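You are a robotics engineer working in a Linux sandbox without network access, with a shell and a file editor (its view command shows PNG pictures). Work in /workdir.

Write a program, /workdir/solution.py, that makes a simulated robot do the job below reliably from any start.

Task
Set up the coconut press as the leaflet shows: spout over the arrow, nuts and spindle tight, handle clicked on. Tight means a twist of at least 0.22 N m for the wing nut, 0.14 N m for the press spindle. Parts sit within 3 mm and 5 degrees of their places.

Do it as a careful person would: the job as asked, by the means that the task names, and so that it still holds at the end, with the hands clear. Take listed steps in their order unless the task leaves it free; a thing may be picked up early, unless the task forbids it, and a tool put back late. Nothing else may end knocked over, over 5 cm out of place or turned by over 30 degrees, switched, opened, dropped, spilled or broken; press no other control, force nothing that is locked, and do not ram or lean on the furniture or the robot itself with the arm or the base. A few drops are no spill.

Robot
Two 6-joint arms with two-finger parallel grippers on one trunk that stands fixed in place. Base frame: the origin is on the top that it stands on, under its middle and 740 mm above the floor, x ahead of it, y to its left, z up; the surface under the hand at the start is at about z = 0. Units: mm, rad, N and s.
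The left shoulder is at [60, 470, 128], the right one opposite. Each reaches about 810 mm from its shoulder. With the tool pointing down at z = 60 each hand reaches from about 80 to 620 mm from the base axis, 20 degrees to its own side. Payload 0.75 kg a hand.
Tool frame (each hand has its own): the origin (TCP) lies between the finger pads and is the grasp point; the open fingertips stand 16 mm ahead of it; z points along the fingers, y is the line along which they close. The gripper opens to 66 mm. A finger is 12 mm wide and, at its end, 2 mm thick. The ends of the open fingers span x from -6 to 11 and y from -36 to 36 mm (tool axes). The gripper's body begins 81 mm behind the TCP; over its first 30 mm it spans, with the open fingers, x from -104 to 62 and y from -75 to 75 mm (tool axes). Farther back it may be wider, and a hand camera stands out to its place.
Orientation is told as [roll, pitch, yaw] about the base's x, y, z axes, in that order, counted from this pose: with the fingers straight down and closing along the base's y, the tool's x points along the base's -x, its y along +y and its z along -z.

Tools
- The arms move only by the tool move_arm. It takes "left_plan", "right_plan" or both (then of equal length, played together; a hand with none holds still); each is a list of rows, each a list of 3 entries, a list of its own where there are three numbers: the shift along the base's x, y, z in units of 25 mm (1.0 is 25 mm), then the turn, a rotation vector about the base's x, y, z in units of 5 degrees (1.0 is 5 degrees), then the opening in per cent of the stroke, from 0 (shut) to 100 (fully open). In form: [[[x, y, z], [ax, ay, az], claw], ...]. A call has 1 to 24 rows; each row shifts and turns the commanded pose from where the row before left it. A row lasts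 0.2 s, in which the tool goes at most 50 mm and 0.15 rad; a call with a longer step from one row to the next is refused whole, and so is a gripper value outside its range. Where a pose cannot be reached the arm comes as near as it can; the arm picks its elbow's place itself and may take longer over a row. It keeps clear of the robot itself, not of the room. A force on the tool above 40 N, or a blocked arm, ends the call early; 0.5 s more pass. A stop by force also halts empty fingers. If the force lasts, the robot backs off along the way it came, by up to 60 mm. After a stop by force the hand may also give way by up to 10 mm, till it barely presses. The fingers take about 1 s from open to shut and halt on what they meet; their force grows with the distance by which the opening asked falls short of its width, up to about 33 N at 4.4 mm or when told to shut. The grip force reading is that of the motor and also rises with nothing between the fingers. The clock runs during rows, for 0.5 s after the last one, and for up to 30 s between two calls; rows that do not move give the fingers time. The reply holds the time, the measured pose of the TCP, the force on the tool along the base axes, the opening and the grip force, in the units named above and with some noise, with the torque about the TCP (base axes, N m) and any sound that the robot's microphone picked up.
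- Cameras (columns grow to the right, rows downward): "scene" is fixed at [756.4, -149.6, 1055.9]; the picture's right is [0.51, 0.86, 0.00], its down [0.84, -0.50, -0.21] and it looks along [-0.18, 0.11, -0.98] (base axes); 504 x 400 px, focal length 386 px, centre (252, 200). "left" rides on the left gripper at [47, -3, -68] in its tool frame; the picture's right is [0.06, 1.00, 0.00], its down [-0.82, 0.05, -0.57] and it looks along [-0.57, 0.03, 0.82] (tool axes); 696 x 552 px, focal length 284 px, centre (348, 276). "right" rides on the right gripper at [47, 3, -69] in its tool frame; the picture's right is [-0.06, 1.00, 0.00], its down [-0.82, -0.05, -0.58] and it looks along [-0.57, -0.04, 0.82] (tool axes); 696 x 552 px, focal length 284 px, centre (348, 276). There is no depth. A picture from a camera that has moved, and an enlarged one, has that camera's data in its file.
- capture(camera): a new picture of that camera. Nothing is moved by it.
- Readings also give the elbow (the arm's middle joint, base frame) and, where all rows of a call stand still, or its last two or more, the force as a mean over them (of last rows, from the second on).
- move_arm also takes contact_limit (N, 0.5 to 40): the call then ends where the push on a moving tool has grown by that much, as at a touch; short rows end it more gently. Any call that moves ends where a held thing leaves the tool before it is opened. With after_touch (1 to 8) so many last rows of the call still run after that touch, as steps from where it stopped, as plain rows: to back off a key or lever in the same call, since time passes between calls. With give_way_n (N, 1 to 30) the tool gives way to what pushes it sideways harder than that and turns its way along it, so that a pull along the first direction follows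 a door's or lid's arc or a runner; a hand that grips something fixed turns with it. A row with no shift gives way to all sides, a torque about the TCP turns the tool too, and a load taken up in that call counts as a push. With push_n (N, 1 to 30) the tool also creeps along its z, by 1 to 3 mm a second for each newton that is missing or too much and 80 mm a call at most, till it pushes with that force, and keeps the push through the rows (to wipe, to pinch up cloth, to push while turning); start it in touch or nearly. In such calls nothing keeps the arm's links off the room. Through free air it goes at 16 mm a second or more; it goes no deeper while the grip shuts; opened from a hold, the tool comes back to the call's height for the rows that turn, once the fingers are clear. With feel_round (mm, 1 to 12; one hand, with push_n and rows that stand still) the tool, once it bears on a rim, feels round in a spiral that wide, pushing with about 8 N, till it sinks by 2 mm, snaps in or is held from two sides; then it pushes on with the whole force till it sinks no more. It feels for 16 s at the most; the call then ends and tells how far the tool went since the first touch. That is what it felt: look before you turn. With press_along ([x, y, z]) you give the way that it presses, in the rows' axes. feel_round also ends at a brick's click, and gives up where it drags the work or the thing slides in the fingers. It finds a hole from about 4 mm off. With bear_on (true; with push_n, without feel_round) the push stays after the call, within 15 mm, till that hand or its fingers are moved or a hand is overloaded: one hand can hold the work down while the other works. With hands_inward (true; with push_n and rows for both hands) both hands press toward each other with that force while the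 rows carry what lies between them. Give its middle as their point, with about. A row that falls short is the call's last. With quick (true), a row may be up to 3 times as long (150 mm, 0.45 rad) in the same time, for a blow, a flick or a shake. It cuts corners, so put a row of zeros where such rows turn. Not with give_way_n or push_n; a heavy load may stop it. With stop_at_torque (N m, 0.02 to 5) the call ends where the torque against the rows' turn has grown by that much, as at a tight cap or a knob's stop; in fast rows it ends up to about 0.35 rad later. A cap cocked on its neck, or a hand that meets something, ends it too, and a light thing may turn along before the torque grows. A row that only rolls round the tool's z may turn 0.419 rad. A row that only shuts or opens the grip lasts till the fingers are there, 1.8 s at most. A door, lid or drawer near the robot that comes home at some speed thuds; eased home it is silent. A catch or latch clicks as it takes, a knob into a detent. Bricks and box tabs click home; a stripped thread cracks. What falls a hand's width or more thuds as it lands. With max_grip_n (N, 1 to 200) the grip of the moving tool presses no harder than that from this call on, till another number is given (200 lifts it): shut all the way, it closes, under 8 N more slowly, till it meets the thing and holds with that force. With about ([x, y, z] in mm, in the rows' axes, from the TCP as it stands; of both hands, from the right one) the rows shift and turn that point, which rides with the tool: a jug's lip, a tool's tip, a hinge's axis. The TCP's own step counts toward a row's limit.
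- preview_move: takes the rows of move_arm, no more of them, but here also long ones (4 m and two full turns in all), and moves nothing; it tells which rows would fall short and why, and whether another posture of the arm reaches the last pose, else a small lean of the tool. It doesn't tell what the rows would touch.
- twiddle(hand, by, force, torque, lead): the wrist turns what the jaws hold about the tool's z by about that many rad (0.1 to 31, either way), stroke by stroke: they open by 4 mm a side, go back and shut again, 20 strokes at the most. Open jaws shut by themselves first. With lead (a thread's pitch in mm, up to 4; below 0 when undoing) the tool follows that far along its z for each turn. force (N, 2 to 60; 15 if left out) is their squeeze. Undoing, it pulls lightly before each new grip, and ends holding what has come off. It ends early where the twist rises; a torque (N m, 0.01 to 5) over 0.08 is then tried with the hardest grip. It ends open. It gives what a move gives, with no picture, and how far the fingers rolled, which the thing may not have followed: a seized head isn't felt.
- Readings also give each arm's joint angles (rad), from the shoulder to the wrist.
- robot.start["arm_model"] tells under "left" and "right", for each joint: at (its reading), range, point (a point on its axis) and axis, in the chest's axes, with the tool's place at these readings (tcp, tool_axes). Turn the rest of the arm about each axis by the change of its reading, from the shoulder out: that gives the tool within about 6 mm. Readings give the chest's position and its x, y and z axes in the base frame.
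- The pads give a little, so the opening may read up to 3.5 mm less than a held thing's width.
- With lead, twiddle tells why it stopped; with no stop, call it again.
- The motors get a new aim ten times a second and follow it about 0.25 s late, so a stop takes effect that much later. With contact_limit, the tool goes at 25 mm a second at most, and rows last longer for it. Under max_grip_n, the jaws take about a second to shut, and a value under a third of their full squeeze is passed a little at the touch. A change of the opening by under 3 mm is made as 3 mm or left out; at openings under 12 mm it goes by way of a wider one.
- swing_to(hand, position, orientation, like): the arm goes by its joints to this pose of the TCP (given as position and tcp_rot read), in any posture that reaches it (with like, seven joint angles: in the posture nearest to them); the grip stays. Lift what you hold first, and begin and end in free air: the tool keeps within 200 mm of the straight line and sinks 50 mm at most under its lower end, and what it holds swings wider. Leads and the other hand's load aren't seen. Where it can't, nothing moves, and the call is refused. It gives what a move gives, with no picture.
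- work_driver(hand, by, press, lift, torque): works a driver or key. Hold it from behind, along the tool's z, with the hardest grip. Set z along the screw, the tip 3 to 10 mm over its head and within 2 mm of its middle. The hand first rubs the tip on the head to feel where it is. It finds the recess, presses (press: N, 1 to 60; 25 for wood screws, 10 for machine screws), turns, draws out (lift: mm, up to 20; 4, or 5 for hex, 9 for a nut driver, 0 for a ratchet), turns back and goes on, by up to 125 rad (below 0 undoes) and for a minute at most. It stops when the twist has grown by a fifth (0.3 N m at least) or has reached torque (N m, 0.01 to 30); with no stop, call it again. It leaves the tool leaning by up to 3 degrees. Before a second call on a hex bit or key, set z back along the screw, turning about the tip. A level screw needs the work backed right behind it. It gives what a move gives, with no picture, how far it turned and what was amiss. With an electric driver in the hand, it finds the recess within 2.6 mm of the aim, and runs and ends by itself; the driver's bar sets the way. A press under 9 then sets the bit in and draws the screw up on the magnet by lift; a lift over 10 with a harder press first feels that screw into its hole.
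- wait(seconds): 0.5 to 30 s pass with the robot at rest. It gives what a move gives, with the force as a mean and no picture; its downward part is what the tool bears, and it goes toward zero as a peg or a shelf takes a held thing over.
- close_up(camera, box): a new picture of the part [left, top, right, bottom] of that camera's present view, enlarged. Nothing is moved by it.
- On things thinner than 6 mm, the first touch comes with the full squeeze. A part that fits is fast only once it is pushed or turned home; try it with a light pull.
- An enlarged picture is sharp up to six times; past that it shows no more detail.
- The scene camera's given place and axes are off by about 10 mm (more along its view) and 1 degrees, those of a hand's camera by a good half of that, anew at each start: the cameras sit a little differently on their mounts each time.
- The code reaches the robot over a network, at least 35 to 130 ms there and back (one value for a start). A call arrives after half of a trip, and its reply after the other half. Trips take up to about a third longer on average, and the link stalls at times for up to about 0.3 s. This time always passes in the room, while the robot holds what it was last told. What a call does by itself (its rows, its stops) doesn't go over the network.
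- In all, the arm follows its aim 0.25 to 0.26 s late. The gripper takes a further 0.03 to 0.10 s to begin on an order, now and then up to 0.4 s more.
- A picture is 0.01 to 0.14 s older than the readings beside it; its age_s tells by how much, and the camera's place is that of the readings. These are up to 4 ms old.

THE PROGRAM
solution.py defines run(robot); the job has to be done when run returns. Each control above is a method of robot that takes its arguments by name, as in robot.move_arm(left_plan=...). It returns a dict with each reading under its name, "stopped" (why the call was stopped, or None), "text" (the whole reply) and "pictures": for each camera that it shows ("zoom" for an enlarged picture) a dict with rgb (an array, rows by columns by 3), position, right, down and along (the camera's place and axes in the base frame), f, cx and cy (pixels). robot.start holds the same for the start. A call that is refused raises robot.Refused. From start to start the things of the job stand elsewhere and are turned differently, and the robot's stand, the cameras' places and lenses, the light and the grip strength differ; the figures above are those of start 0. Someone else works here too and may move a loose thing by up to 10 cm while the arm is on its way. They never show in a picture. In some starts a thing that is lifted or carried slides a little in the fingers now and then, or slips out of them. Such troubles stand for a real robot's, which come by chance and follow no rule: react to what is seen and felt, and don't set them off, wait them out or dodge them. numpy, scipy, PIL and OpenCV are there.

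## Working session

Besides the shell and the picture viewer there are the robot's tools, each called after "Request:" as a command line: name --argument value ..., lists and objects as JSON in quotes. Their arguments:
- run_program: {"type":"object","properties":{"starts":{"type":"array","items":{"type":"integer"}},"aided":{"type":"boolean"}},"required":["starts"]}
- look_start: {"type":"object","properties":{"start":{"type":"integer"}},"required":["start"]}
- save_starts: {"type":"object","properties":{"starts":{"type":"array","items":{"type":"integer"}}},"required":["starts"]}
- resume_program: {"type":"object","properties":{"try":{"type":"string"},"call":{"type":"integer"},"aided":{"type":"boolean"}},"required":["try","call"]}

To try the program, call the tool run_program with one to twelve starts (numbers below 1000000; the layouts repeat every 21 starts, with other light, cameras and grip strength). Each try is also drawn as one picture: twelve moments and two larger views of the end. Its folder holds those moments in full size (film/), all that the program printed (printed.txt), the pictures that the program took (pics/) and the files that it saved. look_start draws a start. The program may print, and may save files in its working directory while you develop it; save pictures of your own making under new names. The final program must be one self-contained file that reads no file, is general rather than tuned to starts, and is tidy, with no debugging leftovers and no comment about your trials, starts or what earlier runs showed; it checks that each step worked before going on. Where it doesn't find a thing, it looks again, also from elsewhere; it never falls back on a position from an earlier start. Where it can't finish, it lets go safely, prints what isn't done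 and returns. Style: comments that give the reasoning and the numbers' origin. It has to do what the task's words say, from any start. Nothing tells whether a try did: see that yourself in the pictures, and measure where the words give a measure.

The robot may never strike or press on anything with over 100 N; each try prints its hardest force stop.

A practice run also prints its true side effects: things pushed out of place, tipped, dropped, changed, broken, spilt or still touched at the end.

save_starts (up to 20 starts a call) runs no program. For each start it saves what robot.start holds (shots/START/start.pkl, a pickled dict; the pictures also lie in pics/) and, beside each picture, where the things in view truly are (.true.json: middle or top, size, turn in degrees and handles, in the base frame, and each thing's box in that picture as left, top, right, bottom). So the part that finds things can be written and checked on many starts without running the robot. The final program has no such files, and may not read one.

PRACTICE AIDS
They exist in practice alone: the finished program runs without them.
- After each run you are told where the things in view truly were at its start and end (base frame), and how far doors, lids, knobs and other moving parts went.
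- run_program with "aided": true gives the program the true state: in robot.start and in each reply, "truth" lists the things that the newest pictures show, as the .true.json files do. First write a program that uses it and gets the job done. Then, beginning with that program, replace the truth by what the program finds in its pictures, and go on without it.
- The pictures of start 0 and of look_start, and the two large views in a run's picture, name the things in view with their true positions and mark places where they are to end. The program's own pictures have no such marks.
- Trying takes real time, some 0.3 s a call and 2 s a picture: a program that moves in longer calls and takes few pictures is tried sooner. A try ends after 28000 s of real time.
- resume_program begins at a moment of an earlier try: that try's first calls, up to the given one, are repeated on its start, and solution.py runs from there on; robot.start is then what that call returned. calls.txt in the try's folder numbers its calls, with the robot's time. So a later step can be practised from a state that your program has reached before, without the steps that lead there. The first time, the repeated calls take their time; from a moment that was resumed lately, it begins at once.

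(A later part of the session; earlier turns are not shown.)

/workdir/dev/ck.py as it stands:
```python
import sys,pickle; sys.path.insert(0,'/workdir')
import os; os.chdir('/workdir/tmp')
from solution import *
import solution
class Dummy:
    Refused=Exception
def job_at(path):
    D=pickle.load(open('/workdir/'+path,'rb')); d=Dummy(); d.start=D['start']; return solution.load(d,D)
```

```bash
cd /workdir; wc -l src/*; cat build.sh mk.sh
```

```text
   99 src/a_geometry.py
  300 src/b_shapes.py
  161 src/c_vision.py
  146 src/d_filter.py
  232 src/e_arm.py
  162 src/f_bench.py
  200 src/g_plan.py
  341 src/h_job.py
  330 src/i_press.py
 1971 total
#!/bin/bash
# build.sh [extra files]: src/*.py (+ dev hooks) -> solution.py
cd /workdir; cat src/[a-z]_*.py "$@" > solution.py; python -m py_compile solution.py && wc -l solution.py
#!/bin/bash
# mk.sh script.py [checkpoint.pkl]: development build
cd /workdir; rm -f tmp/ck.py; touch tmp/ck.py
if [ -n "$2" ]; then python - "$2" <<'P' 
import sys,base64,zlib,pickle
b=open(sys.argv[1],'rb').read(); open('/workdir/tmp/ck.py','w').write('CK=%r\n'%base64.b64encode(zlib.compress(b)).decode()); print('resume at call',pickle.loads(b)['n'])
P
fi
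./build.sh dev/hook.py tmp/ck.py "$1"
```

```bash
cd /workdir; cat src/g_plan.py
```

```text
# ---------------------------------------------------------------- planning

class Room:
    """What one arm has to keep clear of."""

    def __init__(self, bench, arm, moved=None, alone=False):
        """moved: other poses for some things, None for those that are gone. alone: the other arm will give way."""
        poses = {thing: thing.pose() for thing in bench.things if thing.found and thing is not arm.held}
        self.arm, self.solids = arm, [(t.shape, T) for t, T in (poses | (moved or {})).items() if T is not None]
        if not alone:
            self.solids += [solid for other in bench.arms if other is not arm for solid in other.solids()]

    def distance(self, shape, T):
        return min(apart(shape, T, *solid) for solid in self.solids)

    def clearance(self, q, gap=None, loaded=False):
        """The room round the arm. The fingers are known best, so they get 6 mm for free; the links lose 5."""
        solids = self.arm.solids(q, gap)
        if loaded:
            solids.append((self.arm.held.shape, solids[0][1] @ self.arm.held.place))
        return min(min(self.distance(shape, T), apply(T, shape.skin)[:, 2].min()) + bonus
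                   for (shape, T), bonus in zip(solids, (6, 0, -5, -5, 6)))

    def strain(self, poses):
        """A cost for being near the end of the reach or of a joint in these poses; inf beyond them."""
        angles = [self.arm.angles(T) for T in poses]
        slack = min(self.arm.slack(q) for q in angles)
        # With a slack of 0.15 the wrist can still go 6 mm farther out, for what a closer look shows.
        return 3 * max(.5 - slack, 0) + .1 * abs(angles[0][5]) if slack > .15 else np.inf

    def best(self, choices, gap, limit=np.inf):
        """Of the choices (cost, poses of the tool, anything) the cheapest that the arm can do, or None."""
        ranked = sorted(((cost + self.strain(poses), k) for k, (cost, poses, _) in enumerate(choices)))
        best = None
        for cost, k in ranked:
            if cost >= limit:
                break
            room = np.inf
            for T in choices[k][1]:
                room = min(room, self.clearance(self.arm.angles(T), gap)) if room > 7 else room
            cost += .1 * max(15 - room, 0)
            if room > 7 and cost < limit:
                limit, best = cost, (cost, choices[k][2])
        return best

    def route(self, goal):
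        """Up, across and down to the goal, as low as leaves 22 mm: three paths of readings."""
        arm, start, routes = self.arm, self.arm.pose(), []
        loaded = arm.held is not None
        ends = [(T[:3, 3], self.clearance(arm.angles(T), loaded=loaded)) for T in (start, goal)]
        for z in range(int(min(start[2, 3], goal[2, 3])), 380, 25):
            a, b = (T if z <= T[2, 3] else arm.raised(T, z) for T in (start, goal))
            qa, qb = arm.angles(a), arm.angles(b)
            legs = [arm.straight(a), list(np.linspace(qa, qb, 2 + int(np.abs(qb - qa).max() / .06))[1:]),
                    arm.straight(goal, b)]
            if min(arm.slack(q) for q in legs[0][1:] + legs[1] + legs[2]) < -.05:
                continue
            spare = np.inf
            for q in legs[0] + legs[1] + legs[2]:
                at = arm.pose_at(q)[:3, 3]
                # Near its ends the way can't have more room than they have.
                wanted = min(22., *(room - 2 + .1 * norm(at - p) for p, room in ends))
                spare = min(spare, self.clearance(q, loaded=loaded) - wanted)
                if spare < -12:
                    break
            routes.append((spare, legs))
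            if spare >= 0:
                break
        spare, legs = max(routes, key=lambda r: r[0], default=(-np.inf, None))
        if spare < -12:
            raise Trouble(f'the {arm.side} arm finds no free way')
        return legs


class Hold:
    """The ways to grip a thing.

    point: what comes between the pads, depth mm behind the fingers' ends. width: the thing's
    thickness there. play: how much wider the fingers come. closing: the turns about the point's
    vertical, with 0 for closing along y. round_by: the turns of all that about the thing's axis.
    """

    def __init__(self, point, depth, width, play, closing=(0,), round_by=(0,), leans=(0, 10, 20, 30, 40, -10, -20),
                 sideways=(0,), force=200):
        self.width, self.opening, self.force = width, min(width + play, OPEN), force
        # The pads' middle lies 3 mm along the tool's x. A lean to the side turns them off the
        # faces that they grip, so it costs most; the lower finger then keeps its height.
        self.grasps = sorted(
            ((abs(lean) / (40 if lean > 0 else 25) + abs(side) / 6,
              spin(2, a * DEG) @ shift(*point) @ shift(z=width / 3 * abs(side * DEG)) @ spin(2, b * DEG)
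              @ spin(0, side * DEG) @ pointing(0, lean * DEG) @ shift(-3, 0, depth - 16))
             for a in round_by for b in closing for lean in leans for side in sideways), key=lambda g: g[0])


HOLDS = {
    'pan': Hold((50.7, 0, 19), 7, 2.7, 15, (90, -90), [a for a in range(0, 360, 15) if abs(a - 270) > 20],
                sideways=(0, 5, -5, 10, -10)),
    'basket': Hold((34.5, 0, 61), 9, 3, 15, (90, -90), sideways=(0, 5, -5, 10, -10)),
    # Soft food keeps a dent from about 7 N on.
    'bundle': Hold((0, 0, 45), 5, 57, 15, leans=(0, 10, 20, 30, 40, 50, 60), force=5),
    'plate': Hold((0, 0, 26), 10, 22.2, 18, leans=(0, 10, 20, 30, 40, 50)),
    'beam': Hold((0, 0, 11), 6, 30, 16, sideways=(0, 4, -4, 8, -8, 12, -12, 16, -16)),
    'wing nut': Hold((0, 0, 17), 8, 38, 14, (90,), leans=(0, 10, 20, 30, 40, 50)),  # by the ends of its wings
    'spindle': Hold((0, 0, 66), 7, 31.5, 16),
    'handle': Hold((0, 0, 10), 5, 24, 16),
}


def twins(period):
    """The turns about its z that leave a thing as it is."""
    return [spin(2, a) for a in np.arange(0, 2 * np.pi - .01, period or 15 * DEG)]


def lifted(T, *heights):
    return [shift(z=z) @ T for z in heights]


class Thread:
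    """pitch in mm, tight in N m. To run it down the fingers grip at the height grip.

    lock: the height, turn and gap at which they bear on it without relying on friction.
    """

    def __init__(self, pitch, tight, stroke, grip, lock):
        self.pitch, self.tight, self.stroke, self.grip, self.lock = pitch, tight, stroke, grip, lock


class Seat:
    """A thing's place, in the frame of the first of the marks: the things that show where it is.

    Heights count from the final one. mouth: where the thing enters. rise: where it is clear of the
    posts. release: where the fingers let go. within: the tilt, yaw (deg) and offset (mm) that still
    enter. way: 'slide' it in, 'feel' for the hole, or 'drop' it the last bit.
    """

    def __init__(self, marks, place, period, mouth, rise, within, release=0., way='slide', thread=None):
        self.marks, self.place, self.period, self.mouth, self.rise = marks, place, period, mouth, rise
        self.within, self.release, self.way, self.thread = (*within, 1.5), release, way, thread
        self.parent = marks[0] if marks else None

    def pose(self):
        return self.parent.pose() @ self.place if self.parent else self.place

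    def goals(self):
        return [self.pose() @ S for S in twins(self.period)]

    def miss(self, thing):
        """How the thing stands against its place: tilt and yaw (deg), offset of its middle and height (mm)."""
        T = inv(self.pose()) @ thing.pose()
        middle = apply(T, (0, 0, thing.shape.bounds[1][2] / 2))
        return tilt_of(T) / DEG, wrap(yaw_of(T), self.period) / DEG if self.period else 0., norm(middle[:2]), T[2, 3]


def lift_of(thing):
    """How far a thing is lifted straight; the spindle stands 24 mm deep in the rack."""
    return 35 if thing.name == 'spindle' else 20


def plan_transfer(bench, thing, start, seat):
    """The arm and the grasp with which to take the thing from the pose start to the seat, or None."""
    hold, limit, plan = HOLDS[thing.name], np.inf, None
    for arm in bench.arms:
        here, there = Room(bench, arm, {thing: start}, alone=True), Room(bench, arm, {thing: None}, alone=True)
        for cost, G in hold.grasps:
            if cost >= limit:
                break
            takes = [(cost, lifted(start @ S @ G, 0, lift_of(thing)), S @ G) for S in twins(thing.period)]
            puts = [(0., lifted(goal @ G, seat.release, seat.rise), None) for goal in seat.goals()]
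            least = min(there.strain(poses) for _, poses, _ in puts)
            take = least < np.inf and here.best(takes, hold.opening, limit - least)
            put = take and there.best(puts, hold.width + 10, limit - take[0])
            if put:
                limit, plan = take[0] + put[0], (arm, take[1])
    return plan


def free_places(bench, thing, near):
    """Seats on the table, the board or the rack with room all round the thing, the nearest first."""
    if thing is bench.spindle:  # it would not stand on its nose
        yield Seat([bench.rack], shift(60, 60, 5), 0, 24, 35, (1., 10., .6))
        return
    others = [t for t in bench.things if t.found and t is not thing]
    grid = [(x, y) for x in range(300, 541, 40) for y in range(-440, 441, 40)]
    for x, y in sorted(grid, key=lambda spot: norm(spot - near)):
        T = bench.resting(thing, x, y, np.pi / 2)[0]
        on = [slab for slab in (bench.board, bench.rack)
              if (np.abs(apply(inv(slab.pose()) @ T, thing.shape.skin)[:, :2]) < (125, 145)).all()]
        if all(apart(thing.shape, T, t.shape, t.pose()) > (15 if t in (bench.board, bench.rack) else 30)
               for t in others if t not in on):
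            yield Seat([], T, thing.period, 0, 25, (2., 10., 4.))


def plan_stopover(bench, thing, seat):
    """Where no single grip serves both ends: a place on the way, with the arm and the grasp to get there."""
    near = (thing.pose()[:2, 3] + 2 * seat.pose()[:2, 3]) / 3
    for place in itertools.islice(free_places(bench, thing, near), 25):
        plan = plan_transfer(bench, thing, thing.pose(), place)
        if plan and plan_transfer(bench, thing, place.pose(), seat):
            return place, plan
    raise Trouble(f'the {thing.name} is out of reach')
```

```bash
cd /workdir; cat src/h_job.py
```

```text
# ---------------------------------------------------------------- moving and finding

# Areas of the table as (x0, x1, y0, y1); the scene camera takes one enlarged picture of each.
RIGHT, MIDDLE, LEFT = (310, 730, -510, -80), (230, 720, -200, 220), (370, 730, 90, 500)
TABLE = [(x, x + 320, y, y + 400) for x in (150, 470) for y in (-600, -200, 200)]


def corners(area):
    return np.array([(x, y, z) for x in area[:2] for y in area[2:] for z in (0, 60)], float)


class Looker(Bench):
    """Takes the cameras to where they see."""

    def other(self, arm):
        return self.right if arm is self.left else self.left

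    def nearest(self, point):
        return min(self.arms, key=lambda arm: norm(point - arm.links.shoulder))

    def travel(self, arm, goal):
        for leg in Room(self, arm).route(goal):
            if np.abs(leg[-1] - arm.links.q).max() > .01:
                arm.follow(leg, 25. if arm.held else 40.)

    def parking(self, arm):
        """In front of the shoulder, where the arm hides little from the scene camera."""
        return shift(300, 500 * np.sign(arm.links.shoulder[1]), 260) @ pointing(0)

    def park(self, *arms):
        for arm in arms:
            if norm((arm.pose() - self.parking(arm))[:3, 3]) > 40:
                self.travel(arm, self.parking(arm))

    def look(self, arm, thing, *marks, at=None, margin=12., least=.35, moved=None):
        """One picture by the hand's camera, enlarged on the thing. True if the thing was seen."""
        picture = self.shoot(arm.camera, thing.skin() if at is None else at, margin)
        seen = self.observe(arm.camera, picture, thing, least, moved)
        for mark in marks:
            self.observe(arm.camera, picture, mark, least=.5)
        return seen

    def viewpoints(self, arm, point, distance, leans=(20, 40)):
        """Poses of the tool, within reach, from which its camera sees the point just past the fingertips."""
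        leans = [spin(2, a * DEG) @ spin(1, -b * DEG) @ spin(2, -a * DEG) for a in range(0, 360, 30) for b in leans]
        turns = [R @ pointing(roll * DEG) for R in [np.eye(4), *leans] for roll in range(0, 360, 45)]
        poses = [shift(*point - apply(R @ arm.camera.place, distance * unit((0, -.35, 1)))) @ R for R in turns]
        return [T for T in poses if arm.slack(arm.angles(T)) > .15]

    def go_to_any(self, arm, poses, room=25):
        """Takes the arm to the first of the poses that has room and a free way. False if there is none."""
        around = Room(self, arm)
        for T in itertools.islice((T for T in poses if around.clearance(arm.angles(T)) > room), 6):
            try:
                around.route(T)
            except Trouble:
                continue
            self.travel(arm, T)
            return True
        return False

    def watch(self, arm, thing, marks):
        """Takes the arm to where its camera tells best how the thing stands against the marks."""
        def doubt(T):
            saved = self.known.covariance.copy(), arm.links.q
            arm.links.q = arm.angles(T)
            arm.tool.loosen(STRAY, keep=0.)
            thing.loosen(spread(2., 2., 3., 3.))
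            for body in (thing, *marks):
                matcher, seen = self.matcher(arm.camera, arm.camera.wide, body), inv(arm.camera.pose()) @ body.pose()
                points, _, normal = matcher.visible(seen, 4)
                J = matcher.rates(seen, points, normal)
                self.accept(arm.camera, body, seen, J.T @ J / 4)
            total = np.trace(self.known.doubt(thing, marks[0])[3:, 3:])
            self.known.covariance, arm.links.q = saved
            return total

        room = Room(self, arm)
        poses = self.viewpoints(arm, thing.pose()[:3, 3], 220, (20, 40, 60))
        return self.go_to_any(arm, sorted((T for T in poses if room.clearance(arm.angles(T)) > 25), key=doubt))

    def overview(self, points):
        """A picture of these points from above by the nearer hand: (camera, picture), or None."""
        arm = self.nearest(points.mean(0))
        self.park(self.other(arm))
        poses = self.viewpoints(arm, points.mean(0), 350)
        if self.go_to_any(arm, sorted(poses, key=lambda T: -(T @ arm.camera.place)[2, 3])):
            return arm.camera, self.shoot(arm.camera, points)
        return None

    def find(self, thing):
        """Looks for a thing round its last place, then all over the table, then with the hands' cameras."""
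        x, y = thing.pose()[:2, 3]
        near = (x - 130, x + 130, y - 130, y + 130)
        self.park(*self.arms)
        for areas in ([near], TABLE):
            if self.search(thing, [(self.scene, self.shoot(self.scene, corners(area)), area) for area in areas]):
                return
        for area in [near, *TABLE]:
            view = self.overview(corners(area))
            if view and self.search(thing, [(*view, area)], least=.5):
                return
        raise Trouble(f'the {thing.name} was not found')

    def survey(self):
        """Finds the things with the scene camera, first where they are laid out for the job."""
        for arm in self.arms:
            arm.anchor()
            arm.follow([arm.angles(self.parking(arm))], 45.)
        shots = {area: self.shoot(self.scene, corners(area)) for area in (RIGHT, MIDDLE, LEFT)}
        for thing, shot, area in ((self.base, MIDDLE, (430, 640, -100, 180)), (self.rack, LEFT, (480, 620, 200, 410)),
                                  (self.board, RIGHT, (480, 620, -400, -190)),
                                  (self.leaflet, MIDDLE, (220, 360, -80, 130))):
            if not self.search(thing, [(self.scene, shots[shot], area)], (np.pi / 2, .4)):
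                self.find(thing)
        for thing in (self.pan, self.basket, self.plate):
            self.search(thing, [(self.scene, shots[RIGHT], RIGHT)])
        for thing in (self.beam, self.handle, self.spindle, *self.nuts):
            self.search(thing, [(self.scene, shots[LEFT], LEFT)], least=.3)
        self.search(self.bundle, [(self.scene, shots[area], area) for area in (RIGHT, MIDDLE)])

    def calibrate(self, arm):
        """Looks at the base three times, each time from where the tool's true pose is least certain."""
        def doubt(T):
            here, arm.links.q = arm.links.q, arm.angles(T)
            total = np.trace(self.known.doubt(arm.tool, self.base)[3:, 3:])
            arm.links.q = here
            return total

        if not self.base.found:
            self.find(self.base)
        tried, seen = [], 0
        while seen < 3:
            poses = sorted(self.viewpoints(arm, apply(self.base.pose(), (0, 0, 50)), 280), key=doubt, reverse=True)
            # Before the first look the hand may be 25 mm from where it is read.
            poses = (T for T in poses if all(norm((T - U)[:3, 3]) > 40 for U in tried))
            if len(tried) > seen + 2 or not self.go_to_any(arm, poses, room=34):
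                self.base.found = False
                raise Trouble(f'the {arm.side} camera does not show the base')
            tried.append(arm.pose())
            picture = self.shoot(arm.camera)
            seen += self.observe_fingers(arm, picture) and self.observe(arm.camera, picture, self.base, least=.5)
        self.park(arm)

    def arrow_turn(self):
        """0 or a half turn: on which of the base's long sides the brass arrow shows on the green paint."""
        patch = [(x, y, BASE_TOP) for x in range(-2, 3) for y in range(-65, -59)]
        for by_hand in (False, True):
            view = self.overview(self.base.skin()) if by_hand else (
                self.scene, self.shoot(self.scene, self.base.skin(), 15))
            if view and self.observe(*view, self.base):
                camera, picture = view
                seen = inv(camera.pose()) @ self.base.pose()
                spots = [picture.project(apply(seen @ spin(2, turn), patch)) for turn in (0, np.pi)]
                red = [cv2.remap(picture.log, *uv.T[:, None].astype(np.float32), cv2.INTER_LINEAR)[0].mean(0)
                       @ (1, -1, 0) for uv in spots]
                if abs(red[0] - red[1]) > .3:
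                    return np.pi * np.argmax(red)
        raise Trouble('the arrow on the base was not found')


# ---------------------------------------------------------------- handling

def in_fingers(thing, twist_deg, pivot_deg, slide, across):
    """A covariance for a held thing, which pivots and slides between the pads more easily than it leaves their plane."""
    A = adjoint(inv(thing.place))
    return A @ np.diag(np.square([twist_deg * DEG, pivot_deg * DEG, twist_deg * DEG, slide, across, slide])) @ A.T


class Handler(Looker):
    """Picks things up and puts them down."""

    def see_held(self, arm, eye, *marks, at=None):
        """Has the camera of the arm eye see how the held thing sits; it may have slid in the fingers."""
        thing = arm.held
        thing.loosen(in_fingers(thing, .8, 1.2, .7, .4))
        return self.look(eye, thing, *marks, at=at, margin=20 if eye is arm else 40,
                         moved=in_fingers(thing, 5., 9., 6., 1.5))

    def check_held(self, arm, *marks, at=None):
        if arm.gap < HOLDS[arm.held.name].width - 5 or not self.see_held(arm, arm, *marks, at=at):
            raise Trouble(f'the {arm.held.name} is not in the hand as it was')

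    def take(self, thing, arm, grasp):
        """Grips the thing, lifts it and sees how it sits in the hand."""
        hold = HOLDS[thing.name]
        self.park(self.other(arm))
        arm.grip(hold.opening, max_grip_n=200)
        self.travel(arm, arm.raised(thing.pose() @ grasp @ shift(z=-55), 0))
        thing.loosen(spread(4. if tilt_of(thing.pose()) > DEG else .5, 6., 3., 1.))
        # Someone may move it while the hand comes, so it gets a second look from close by.
        for back in (-25, 0):
            if not self.look(arm, thing, least=.42, moved=spread(2., 10., 8., 1.)):
                thing.found = False
                raise Trouble(f'the {thing.name} is not where it was')
            T = thing.pose() @ grasp @ shift(z=back)
            arm.line(T)
            arm.settle(T, within=(2., 2., 1.2, 1.5))
        arm.grip(0, max_grip_n=hold.force)
        if abs(arm.gap - hold.width) > 5:
            thing.found = False
            raise Trouble(f'the fingers missed the {thing.name}')
        thing.hand_to(arm.tool)
        thing.loosen(in_fingers(thing, 3., 3., 1.2, 1.2))
        arm.held = thing
        arm.line(shift(z=lift_of(thing)) @ arm.pose(), 8., free=False)
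        self.check_held(arm)

    def way_in(self, arm, seat):
        """The turn about its axis with which the held thing best goes into the seat, or None."""
        choices = [(0., lifted(arm.carrying(seat.pose() @ S), seat.release, seat.rise), S) for S in twins(seat.period)]
        best = Room(self, arm).best(choices, arm.gap)

    def lower(self, arm, seat):
        """Carries the held thing over its seat and lets it down into it."""
        thing, turn, watcher = arm.held, self.way_in(arm, seat), None
        if turn is None:
            raise Trouble(f'the {thing.name} cannot be brought to its place in this grip')

        def over(z):
            return seat.pose() @ turn @ shift(z=z)

        def height():
            return seat.miss(thing)[3]

        def look():
            both = np.vstack([thing.skin(), apply(over(0), thing.shape.skin)])
            self.check_held(arm, *seat.marks, at=both)
            if watcher:
                self.see_held(arm, watcher, *seat.marks, at=both)

        def slide():
            """Short steps, so that the soft arm presses with a few N only where the thing stands on a rim."""
            end = seat.release - 1.5
            for z in [*np.arange(seat.mouth - 6, end + 3, -12), end]:
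                arm.line(arm.carrying(over(z)), 3., free=False)
                if height() > max(z, seat.release) + 4:
                    return False
            look()
            arm.relax()
            return height() < seat.release + 2

        def feel():
            for _ in range(4):  # the beam finds its studs one at a time
                before = height()
                arm.press(6 if thing is self.beam else 4, 6, feel_round=3)
                look()
                if height() < seat.release + (.8 if seat.thread else 2):
                    return True
                if height() > before - 1:
                    break
            return False

        def drop():
            """The fingers don't fit in beside it, so it is centred where their tips clear the rim by 4 mm."""
            tips = apply(inv(thing.pose()) @ arm.pose(), finger_shape(arm.gap).skin)[:, 2].min()
            goal = seat.mouth + 4 - tips
            arm.line(arm.carrying(over(goal + 4)), 5.)
            for _ in range(4):
                look()
                if arm.settle(over(goal), thing, seat.within, tries=0):
                    break
                arm.settle(over(goal), thing, seat.within)
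            return seat.miss(thing)[2] < 2 and height() > goal - 2.5

        self.travel(arm, arm.carrying(over(seat.rise)))
        look()
        arm.line(arm.carrying(over(seat.mouth + 10)), 10.)
        for attempt in range(5):
            # The beam hides the studs from the camera of the hand that holds it.
            if seat.marks and attempt == (0 if thing is self.beam else 2):
                watcher = self.other(arm) if self.watch(self.other(arm), thing, seat.marks) else None
            arm.settle(over(seat.mouth + 6), thing, (1., seat.within[1], 1.5, 2.))
            look()
            arm.settle(over(seat.mouth + 3), thing, seat.within)
            way = 'feel' if seat.way == 'slide' and attempt % 2 else seat.way
            if {'slide': slide, 'feel': feel, 'drop': drop}[way]():
                break
        else:
            raise Trouble(f'the {thing.name} does not go into its place')
        # Pan, basket and plate each have a millimetre of play, which would add up, and the handle 6 degrees.
        for _ in range(3):
            _, yaw, offset, _ = seat.miss(thing)
            if seat.marks and seat.way == 'slide' and (abs(yaw) > 2 or offset > 1.2):
                arm.settle(over(height() + .5), thing, (2., 1., .6, 2.), tries=2)
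                look()

    def let_go(self, arm, seat):
        thing = arm.held
        arm.grip(HOLDS[thing.name].opening, max_grip_n=200)
        arm.held = None
        if seat.way == 'drop':
            thing.put(seat.parent, seat.place, spread(.2, 1., 3., .5))
        else:
            thing.hand_to(seat.parent)
            thing.loosen(spread(2., 2., 1., 1.5))
        self.back_off(arm)

    def back_off(self, arm):
        arm.line(arm.raised(arm.pose() @ shift(z=-45), 0))

    def recover(self):
        """After a mishap: puts down what a hand still holds and takes both hands away."""
        for arm in sorted(self.arms, key=lambda arm: arm.held is not None):
            thing = arm.held
            arm.anchor()
            if thing:
                arm.line(arm.raised(arm.pose(), arm.pose()[2, 3] + 30), 8., free=False)
                thing.loosen(spread(10., 10., 5., 5.))
                if arm.gap > .3 and self.see_held(arm, arm):
                    self.set_down(arm)
                else:
                    thing.hand_to(None)
                    thing.found, arm.held = False, None
            elif norm((arm.pose() - self.parking(arm))[:3, 3]) > 40:
                arm.grip(arm.gap + 12, max_grip_n=200)
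                self.back_off(arm)
            self.park(arm)

    def set_down(self, arm):
        for place in itertools.islice(free_places(self, arm.held, arm.pose()[:2, 3]), 40):
            if self.way_in(arm, place) is not None:
                self.lower(arm, place)
                return self.let_go(arm, place)
        raise Trouble(f'there is no place to put down the {arm.held.name}')

    def bring(self, thing, seat):
        """Brings the thing into its seat, if need be by way of a new grip. Gives the arm that did it."""
        for _ in range(3):
            plan = plan_transfer(self, thing, thing.pose(), seat)
            place, (arm, grasp) = (seat, plan) if plan else plan_stopover(self, thing, seat)
            self.take(thing, arm, grasp)
            self.lower(arm, place)
            self.let_go(arm, place)
            if place is seat:
                return arm
            self.look(arm, thing, margin=25)
        raise Trouble(f'no grip brings the {thing.name} to its place')
```

```bash
cd /workdir; cat src/i_press.py
```

```text
# ---------------------------------------------------------------- the press

# The pitches were counted in close-ups. A wing nut looks the same after half a turn, the
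# spindle's square after a quarter, so each stroke ends as the last one began.
NUT_THREAD = Thread(1.25, .22, np.pi, 17, (17, 60 * DEG, 24))  # the fingers' edges push the wings, like a fork
SPINDLE_THREAD = Thread(3., .14, np.pi / 2, 64, (84, 0, 0))  # the pads clamp the square


class Job(Handler):
    def workplace(self):
        """Where both hands reach the press: as near to the leaflet as it goes.

        Midway between the shoulders neither hand stands upright over the spindle; 25 mm to one
        side one nearly does. The left side is better, since the rack is there.
        """
        leaflet = self.leaflet.pose()
        others = [thing for thing in self.things if thing.found and thing not in (self.base, self.leaflet)]
        places = []
        for y in range(-40, 60, 5):
            T = leaflet @ shift((y - leaflet[1, 3]) / leaflet[1, 0], -80)
            T = shift(*T[:2, 3]) @ spin(2, yaw_of(self.base.pose()) + wrap(yaw_of(T) - yaw_of(self.base.pose()), np.pi))
            room = min(apart(self.base.shape, T, thing.shape, thing.pose()) for thing in others)
            places.append((min(abs(T[1, 3] - 25), abs(T[1, 3] + 25) + 20) + 10 * max(10 - room, 0), T))
        return min(places, key=lambda place: place[0])[1]

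    def post_grasp(self, arm, goal):
        """A grasp low on the arm's post, in the base's frame, that works from here to the goal.

        A post that is dragged along the pads creeps, at worst out of the tips, so a pad should push it.
        """
        x = POST_X * np.sign(self.base.pose()[1, 0] * arm.links.shoulder[1])
        here, there = Room(self, arm), Room(self, arm, {self.base: goal})
        grasps = [((z - 45) / 30 + abs(lean - 45) / 40, shift(x, 0, z) @ pointing(yaw * DEG, lean * DEG) @ shift(-3))
                  for z in (45, 55, 65, 75, 85) for lean in (20, 30, 40, 50, 60) for yaw in range(0, 360, 15)]
        drag, choices = -unit((inv(self.base.pose()) @ goal)[:2, 3]), []
        for cost, G in grasps:
            outward = unit(G[:2, 2]) @ drag
            choices.append((cost + 2 * abs(outward) + 3 * max(outward, 0) + there.strain([goal @ G]),
                            [self.base.pose() @ G @ shift(z=z) for z in (0, -30, -60)], G))
        choices = [c for c in choices if c[0] < np.inf and there.clearance(arm.angles(goal @ c[2]), 40) > 7]
        best = here.best(choices, 40)
        if not best:
            raise Trouble(f'the {arm.side} hand cannot get at its post')
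        return best[1]

    def together(self, aims):
        """Plays one aim for each arm at the same time."""
        n = max(len(arm.dense([aim], 12.)) for arm, aim in zip(self.arms, aims))
        reply = self.robot.move_arm(**{arm.side + '_plan': arm.rows(np.linspace(arm.aim, aim, n + 1)[1:])
                                       for arm, aim in zip(self.arms, aims)})
        for arm in self.arms:
            arm.take_reply(reply)
        if reply['stopped']:
            raise Trouble(f"the arms were {reply['stopped']}")

    def slide_base(self, goal):
        """Each hand pulls at its post, the harder the farther it is behind."""
        start = self.base.pose()
        grasps = [inv(start) @ arm.pose() for arm in self.arms]
        n = 1 + int(norm((goal - start)[:3, 3]) / 15)
        pulls = [5 * unit((goal - start)[:3, 3]) for _ in self.arms]  # it slides at about 15 N in all
        for k in range(1, n + 4):
            wanted = [between(start, goal, min(k / n, 1)) @ G for G in grasps]
            self.together([arm.lead([arm.angles(T)])[0] + arm.give(pull)
                           for arm, T, pull in zip(self.arms, wanted, pulls)])
            behind = np.array([(T - arm.pose())[:3, 3] * (1, 1, 0) for arm, T in zip(self.arms, wanted)])
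            # The posts keep their distance, so an error in it must not make the arms fight.
            across = unit((wanted[0] - wanted[1])[:3, 3] * (1, 1, 0))
            behind -= np.outer((behind - behind.mean(0)) @ across, across)
            if k >= n and max(norm(behind, axis=1)) < 4:
                break
            for pull, way in zip(pulls, behind):
                pull += np.clip(.15 * way, -2, 2)
        self.together([arm.links.q + arm.sag for arm in self.arms])
        left, right = (apply(arm.pose() @ inv(G), (G[0, 3], 0, 0)) for arm, G in zip(self.arms, grasps))
        across = (left - right) * np.sign(grasps[0][0, 3])
        self.base.put(None, shift(*(left + right)[:2] / 2) @ spin(2, np.arctan2(across[1], across[0])),
                      spread(.05, 3., 5., .1))

    def fetch_base(self):
        """Slides the base to where the hands can work on it from above."""
        base = self.base
        if not base.found:
            self.find(base)
        goal = self.workplace()
        if norm((goal - base.pose())[:3, 3]) < 12:
            return
        grasps = [self.post_grasp(arm, goal) for arm in self.arms]
        try:
            for arm, G in zip(self.arms, grasps):
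                arm.grip(40)
                self.travel(arm, base.pose() @ G @ shift(z=-60))
            for arm, G in zip(self.arms, grasps):
                if not self.look(arm, base):
                    raise Trouble('the base is not where it was')
                arm.line(base.pose() @ G)
                arm.settle(base.pose() @ G, within=(2., 2., 1.5, 3.))
            for arm in self.arms:
                arm.grip(0)
                if abs(arm.gap - 14) > 3:
                    raise Trouble(f'the {arm.side} hand missed its post')
            self.slide_base(goal)
            for arm in self.arms:
                arm.grip(40)
                arm.line(arm.pose() @ shift(z=-60))
            if not any([self.look(arm, base) for arm in self.arms]):
                raise Trouble('the base is not where it was pulled to')
        except Trouble:
            base.found = False
            raise
        self.park(*self.arms)

    def upright(self, arm, thing, z, depth=8., stroke=0., turn=0.):
        """The most upright tool pose on the thing's axis that the arm reaches, closing at turn from its x.

        The height z lies depth mm behind the fingers' ends, and the wrist is rolled back for a stroke.
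        """
        point = apply(thing.pose(), (0, 0, z))
        away = spin(2, np.arctan2(*(point - arm.links.shoulder)[1::-1]))
        for lean in np.arange(0, 30) * DEG:
            poses = [shift(*point) @ away @ spin(1, -lean) @ inv(away) @ S
                     @ pointing(yaw_of(thing.pose()) + np.pi / 2 + turn) @ shift(z=depth - 16)
                     for S in twins(thing.period)]
            T = min(poses, key=lambda T: (arm.angles(T)[5] + stroke / 2 + .3) % (2 * np.pi))
            if arm.slack(arm.angles(T)) > .08:
                return T
        raise Trouble(f'the {arm.side} hand cannot get over the {thing.name}')

    def see_seated(self, camera, thing, seat, doubt):
        """Sees how the thing stands against its seat; doubt: how it may have moved since the last look."""
        thing.loosen(doubt)
        picture = self.shoot(camera, thing.skin(), 25)
        self.observe_turn(camera, picture, thing)
        if not self.observe(camera, picture, thing, moved=spread(4., 15., 3., 3.)):
            thing.found = False
            raise Trouble(f'the {thing.name} is not where it was put')
        self.observe_turn(camera, picture, thing)
        for mark in seat.marks:
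            self.observe(camera, picture, mark, least=.5)

    def centre(self, arm, thing, seat):
        """The bundle bounces aside as it lands; shut fingertips on its top drag it back to the middle."""
        for attempt in range(5):
            # Only its top shows, which tells little of its tilt and height; a flat foot settles these.
            thing.put(seat.parent, seat.place, spread(.1, 1., 3., .3))
            if not self.look(arm, thing, *seat.marks, margin=25, least=.3):
                thing.found = False
                raise Trouble('the bundle does not lie in the basket')
            way = ((seat.pose() + self.basket.pose()) / 2 - thing.pose())[:3, 3] * (1, 1, 0)
            if norm(way) < 1.7 or attempt == 4:
                return
            top = shift(*apply(thing.pose(), (0, 0, 55)))
            poses = [(abs(lean - 20) / 40, top @ pointing(yaw * DEG, lean * DEG) @ shift(-8.8, 0, -16))
                     for yaw in range(0, 360, 15) for lean in (10, 20, 30)]
            best = Room(self, arm, {thing: None}).best([(cost, lifted(T, 0, 45), T) for cost, T in poses], 0)
            if not best:
                return
            self.travel(arm, shift(z=45) @ best[1])
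            arm.grip(0)
            arm.drag(best[1], way)
            arm.line(shift(z=45) @ arm.pose(), 8., free=False)
            arm.grip(OPEN)

    def tighten(self, arm, thing, thread, drag):
        """Turns on in small steps till the twist is there. False if it isn't within a third of a turn.

        The reading holds the wrist's friction (drag), which wanders by up to 0.07 N m; hence 0.12 are
        added. A weak grip may be forced open before that; the bare twist then has to do.
        """
        z, turn, gap = thread.lock
        T = self.upright(arm, thing, z, stroke=2., turn=turn) @ shift(-3)
        arm.line(T, 8.)
        arm.settle(T, within=(1.5, 3., 1., 1.2))
        arm.grip(gap)
        gaps, twists = [arm.gap], []
        for _ in range(40):
            arm.roll(.05)
            gaps.append(arm.gap)
            twists.append(arm.twist - drag)
            if max(twists) > thread.tight + (.03 if arm.gap > min(gaps) + 1.5 else .12):
                arm.relax()
                return True
        return False

    def screw(self, thing, seat):
        """Runs the thing down, stroke by stroke, till it binds on its seat, and tightens it."""
        thread, width, drags = seat.thread, HOLDS[thing.name].width, [.1]
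        arm = self.nearest(thing.pose()[:3, 3])
        self.park(self.other(arm))
        arm.grip(width + 9, max_grip_n=200)
        self.travel(arm, arm.raised(self.upright(arm, thing, thread.grip, stroke=thread.stroke) @ shift(z=-30), 0))
        arm.anchor()
        bound = False
        for stroke in range(int(seat.release / thread.pitch * 2 * np.pi / thread.stroke) + 8):
            if stroke < 2 or stroke % 4 == 0 or bound:
                self.see_seated(arm.camera, thing, seat, spread(1., 4., .5, 1.))
            low = seat.miss(thing)[3] < 2  # any higher, it is the fingers that bind
            if bound and low:
                tight = self.tighten(arm, thing, thread, np.median(drags))
                arm.grip(width + 9)
                self.see_seated(arm.camera, thing, seat, spread(1., 8., .5, 1.))
                if tight:
                    return self.back_off(arm)
            T = self.upright(arm, thing, thread.grip, stroke=thread.stroke)
            if stroke == 0 or bound:
                arm.line(T, 8.)
            arm.settle(T, within=(1.5, 3., 1.2, 1.5))
            arm.grip(width - 8)
            if abs(arm.gap - width) > 4:
                raise Trouble(f'the fingers missed the {thing.name}')
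            if seat.miss(thing)[3] > seat.release - 1:  # a light push starts the thread
                arm.play([arm.links.q + arm.sag + arm.give(-4 * UP)])
            start = arm.links.q[5]
            bound = not arm.roll(thread.stroke / 2 - arm.aim[5], .25, stop_at_torque=.6 * thread.tight if low else .18)
            drags += [] if bound else [arm.twist]
            turned = arm.links.q[5] - start
            thing.move(spin(2, -turned) @ shift(z=-thread.pitch * turned / (2 * np.pi)))
            arm.grip(width + 9, then=() if bound else arm.rolled(-thread.stroke))
        raise Trouble(f'the {thing.name} does not come tight')

    def click(self, thing, seat):
        """Presses the handle home with a fingertip either side of the square, till the snap is heard."""
        def fast():
            sounds = self.left.sounds, self.right.sounds
            return sum(s.count('snap') - s.count('pop') for s in sounds) > 0

        arm = self.nearest(thing.pose()[:3, 3])
        if not fast():
            self.park(self.other(arm))
            arm.grip(18)
            self.travel(arm, arm.raised(self.upright(arm, thing, 16, 0) @ shift(z=-25), 0))
            self.see_seated(arm.camera, thing, seat, spread(1., 2., .5, 1.))
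            T = self.upright(arm, thing, 20, 0) @ shift(-4)
            arm.line(T, 8.)
            arm.settle(T, within=(2., 3., 1., 1.5))
            for force in (20, 25, 30):  # push fits take up to 25 N
                if not fast():
                    arm.press(force, 24)
            self.back_off(arm)
        if not fast():
            raise Trouble('the handle did not click')

    def sits(self, thing, seat):
        """Whether the thing is in its seat, with a margin on the task's 3 mm and 5 degrees.

        What is screwed or clicked on only has to stand on its thread or square. The bundle shows
        poorly in the basket's shade; the plate's height tells later that it lies flat.
        """
        tilt, yaw, offset, height = seat.miss(thing)
        if thing is self.bundle:
            return offset < 7 and height < 10
        if seat.thread or thing is self.handle:
            return tilt < 8 and abs(yaw) < 4 and offset < 3 and -4 < height < seat.release + 2.5
        return tilt < 3 and abs(yaw) < 3.5 and offset < 2.8 and abs(height) < 2.2

    def mount(self, thing, seat):
        if not thing.found:
            self.find(thing)
        if not self.sits(thing, seat):
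            arm = self.bring(thing, seat)
            if thing is self.bundle:
                return self.centre(arm, thing, seat)
            self.see_seated(arm.camera, thing, seat, spread(0, 0, 0, 0))
            if not self.sits(thing, seat) and self.watch(arm, thing, seat.marks):
                self.see_seated(arm.camera, thing, seat, spread(1., 1., .7, 1.))
            if thing is self.pan:  # its wall hides the spout from the hand's camera
                self.park(arm)
                self.see_seated(self.scene, thing, seat, spread(0, 0, 0, 0))
            if not self.sits(thing, seat):
                raise Trouble(f'the {thing.name} does not sit right')
        if seat.thread:
            self.screw(thing, seat)
        elif thing is self.handle:
            self.click(thing, seat)

    def seats(self, arrow):
        """The parts in the leaflet's order, each with its seat; the sizes are those of the shapes."""
        base, pan, basket, beam, spindle = self.base, self.pan, self.basket, self.beam, self.spindle
        floor = BASE_TOP + PAN_FLOOR
        studs = [shift(side * POST_X * np.sign(base.pose()[1, 0]), 0, SHOULDER_Z + BEAM_HIGH) for side in (-1, 1)]
        return [
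            (pan, Seat([base], shift(z=BASE_TOP) @ spin(2, arrow), 2 * np.pi, 4.8, 150, (1., 1., .6))),
            (basket, Seat([base, pan], shift(z=floor), 0, 5.5, 148, (1., 10., .6))),
            (self.bundle, Seat([base, basket, pan], shift(z=floor), 0, 70, 148, (2., 10., .8), 37, 'drop')),
            (self.plate, Seat([base, basket, pan], shift(z=floor + 55), 0, 15, 95, (1., 10., .5))),
            (beam, Seat([base], shift(z=SHOULDER_Z), np.pi, 27, 42, (.7, .3, .5), way='feel')),
            # A nut sinks 1.2 mm onto the stud's tip before its thread takes.
            *[(nut, Seat([base, beam], stud, 0, 9, 24, (1., 10., .7), 7.8, 'feel', NUT_THREAD))
              for nut, stud in zip(self.nuts, studs)],
            (spindle, Seat([beam, base], shift(z=-18.5), 0, 42.5, 52, (1., 10., .7), 11.5, thread=SPINDLE_THREAD)),
            # The handle's catch bears it 2 mm over the collar.
            (self.handle, Seat([spindle, beam], shift(z=74), np.pi / 2, 14, 26, (1., 1.5, .7), 2))]

    def persist(self, step, *arguments):
        """Does a step, and after a mishap tries again."""
        for attempt in range(5):
            try:
                if attempt:
                    self.recover()
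                return step(*arguments)
            except Trouble as trouble:
                print(f'Mishap: {trouble}.')
                last = trouble
        raise last

    def prepare(self):
        self.persist(self.survey)
        for arm in self.arms:
            self.persist(self.calibrate, arm)
        for thing in self.things:
            if not thing.found:
                self.persist(self.find, thing)
        self.persist(self.fetch_base)
        return self.persist(self.arrow_turn)


def run(robot):
    job = Job(robot)
    left = [job.pan, job.basket, job.bundle, job.plate, job.beam, *job.nuts, job.spindle, job.handle]
    try:
        for thing, seat in job.seats(job.prepare()):
            job.persist(job.mount, thing, seat)
            left.remove(thing)
        job.persist(job.park, *job.arms)
        print('The press is set up.')
    except Trouble as trouble:
        print(f"Gave up: {trouble}. Not done: {', '.join(thing.name for thing in left)}.")
        job.persist(job.recover)
```

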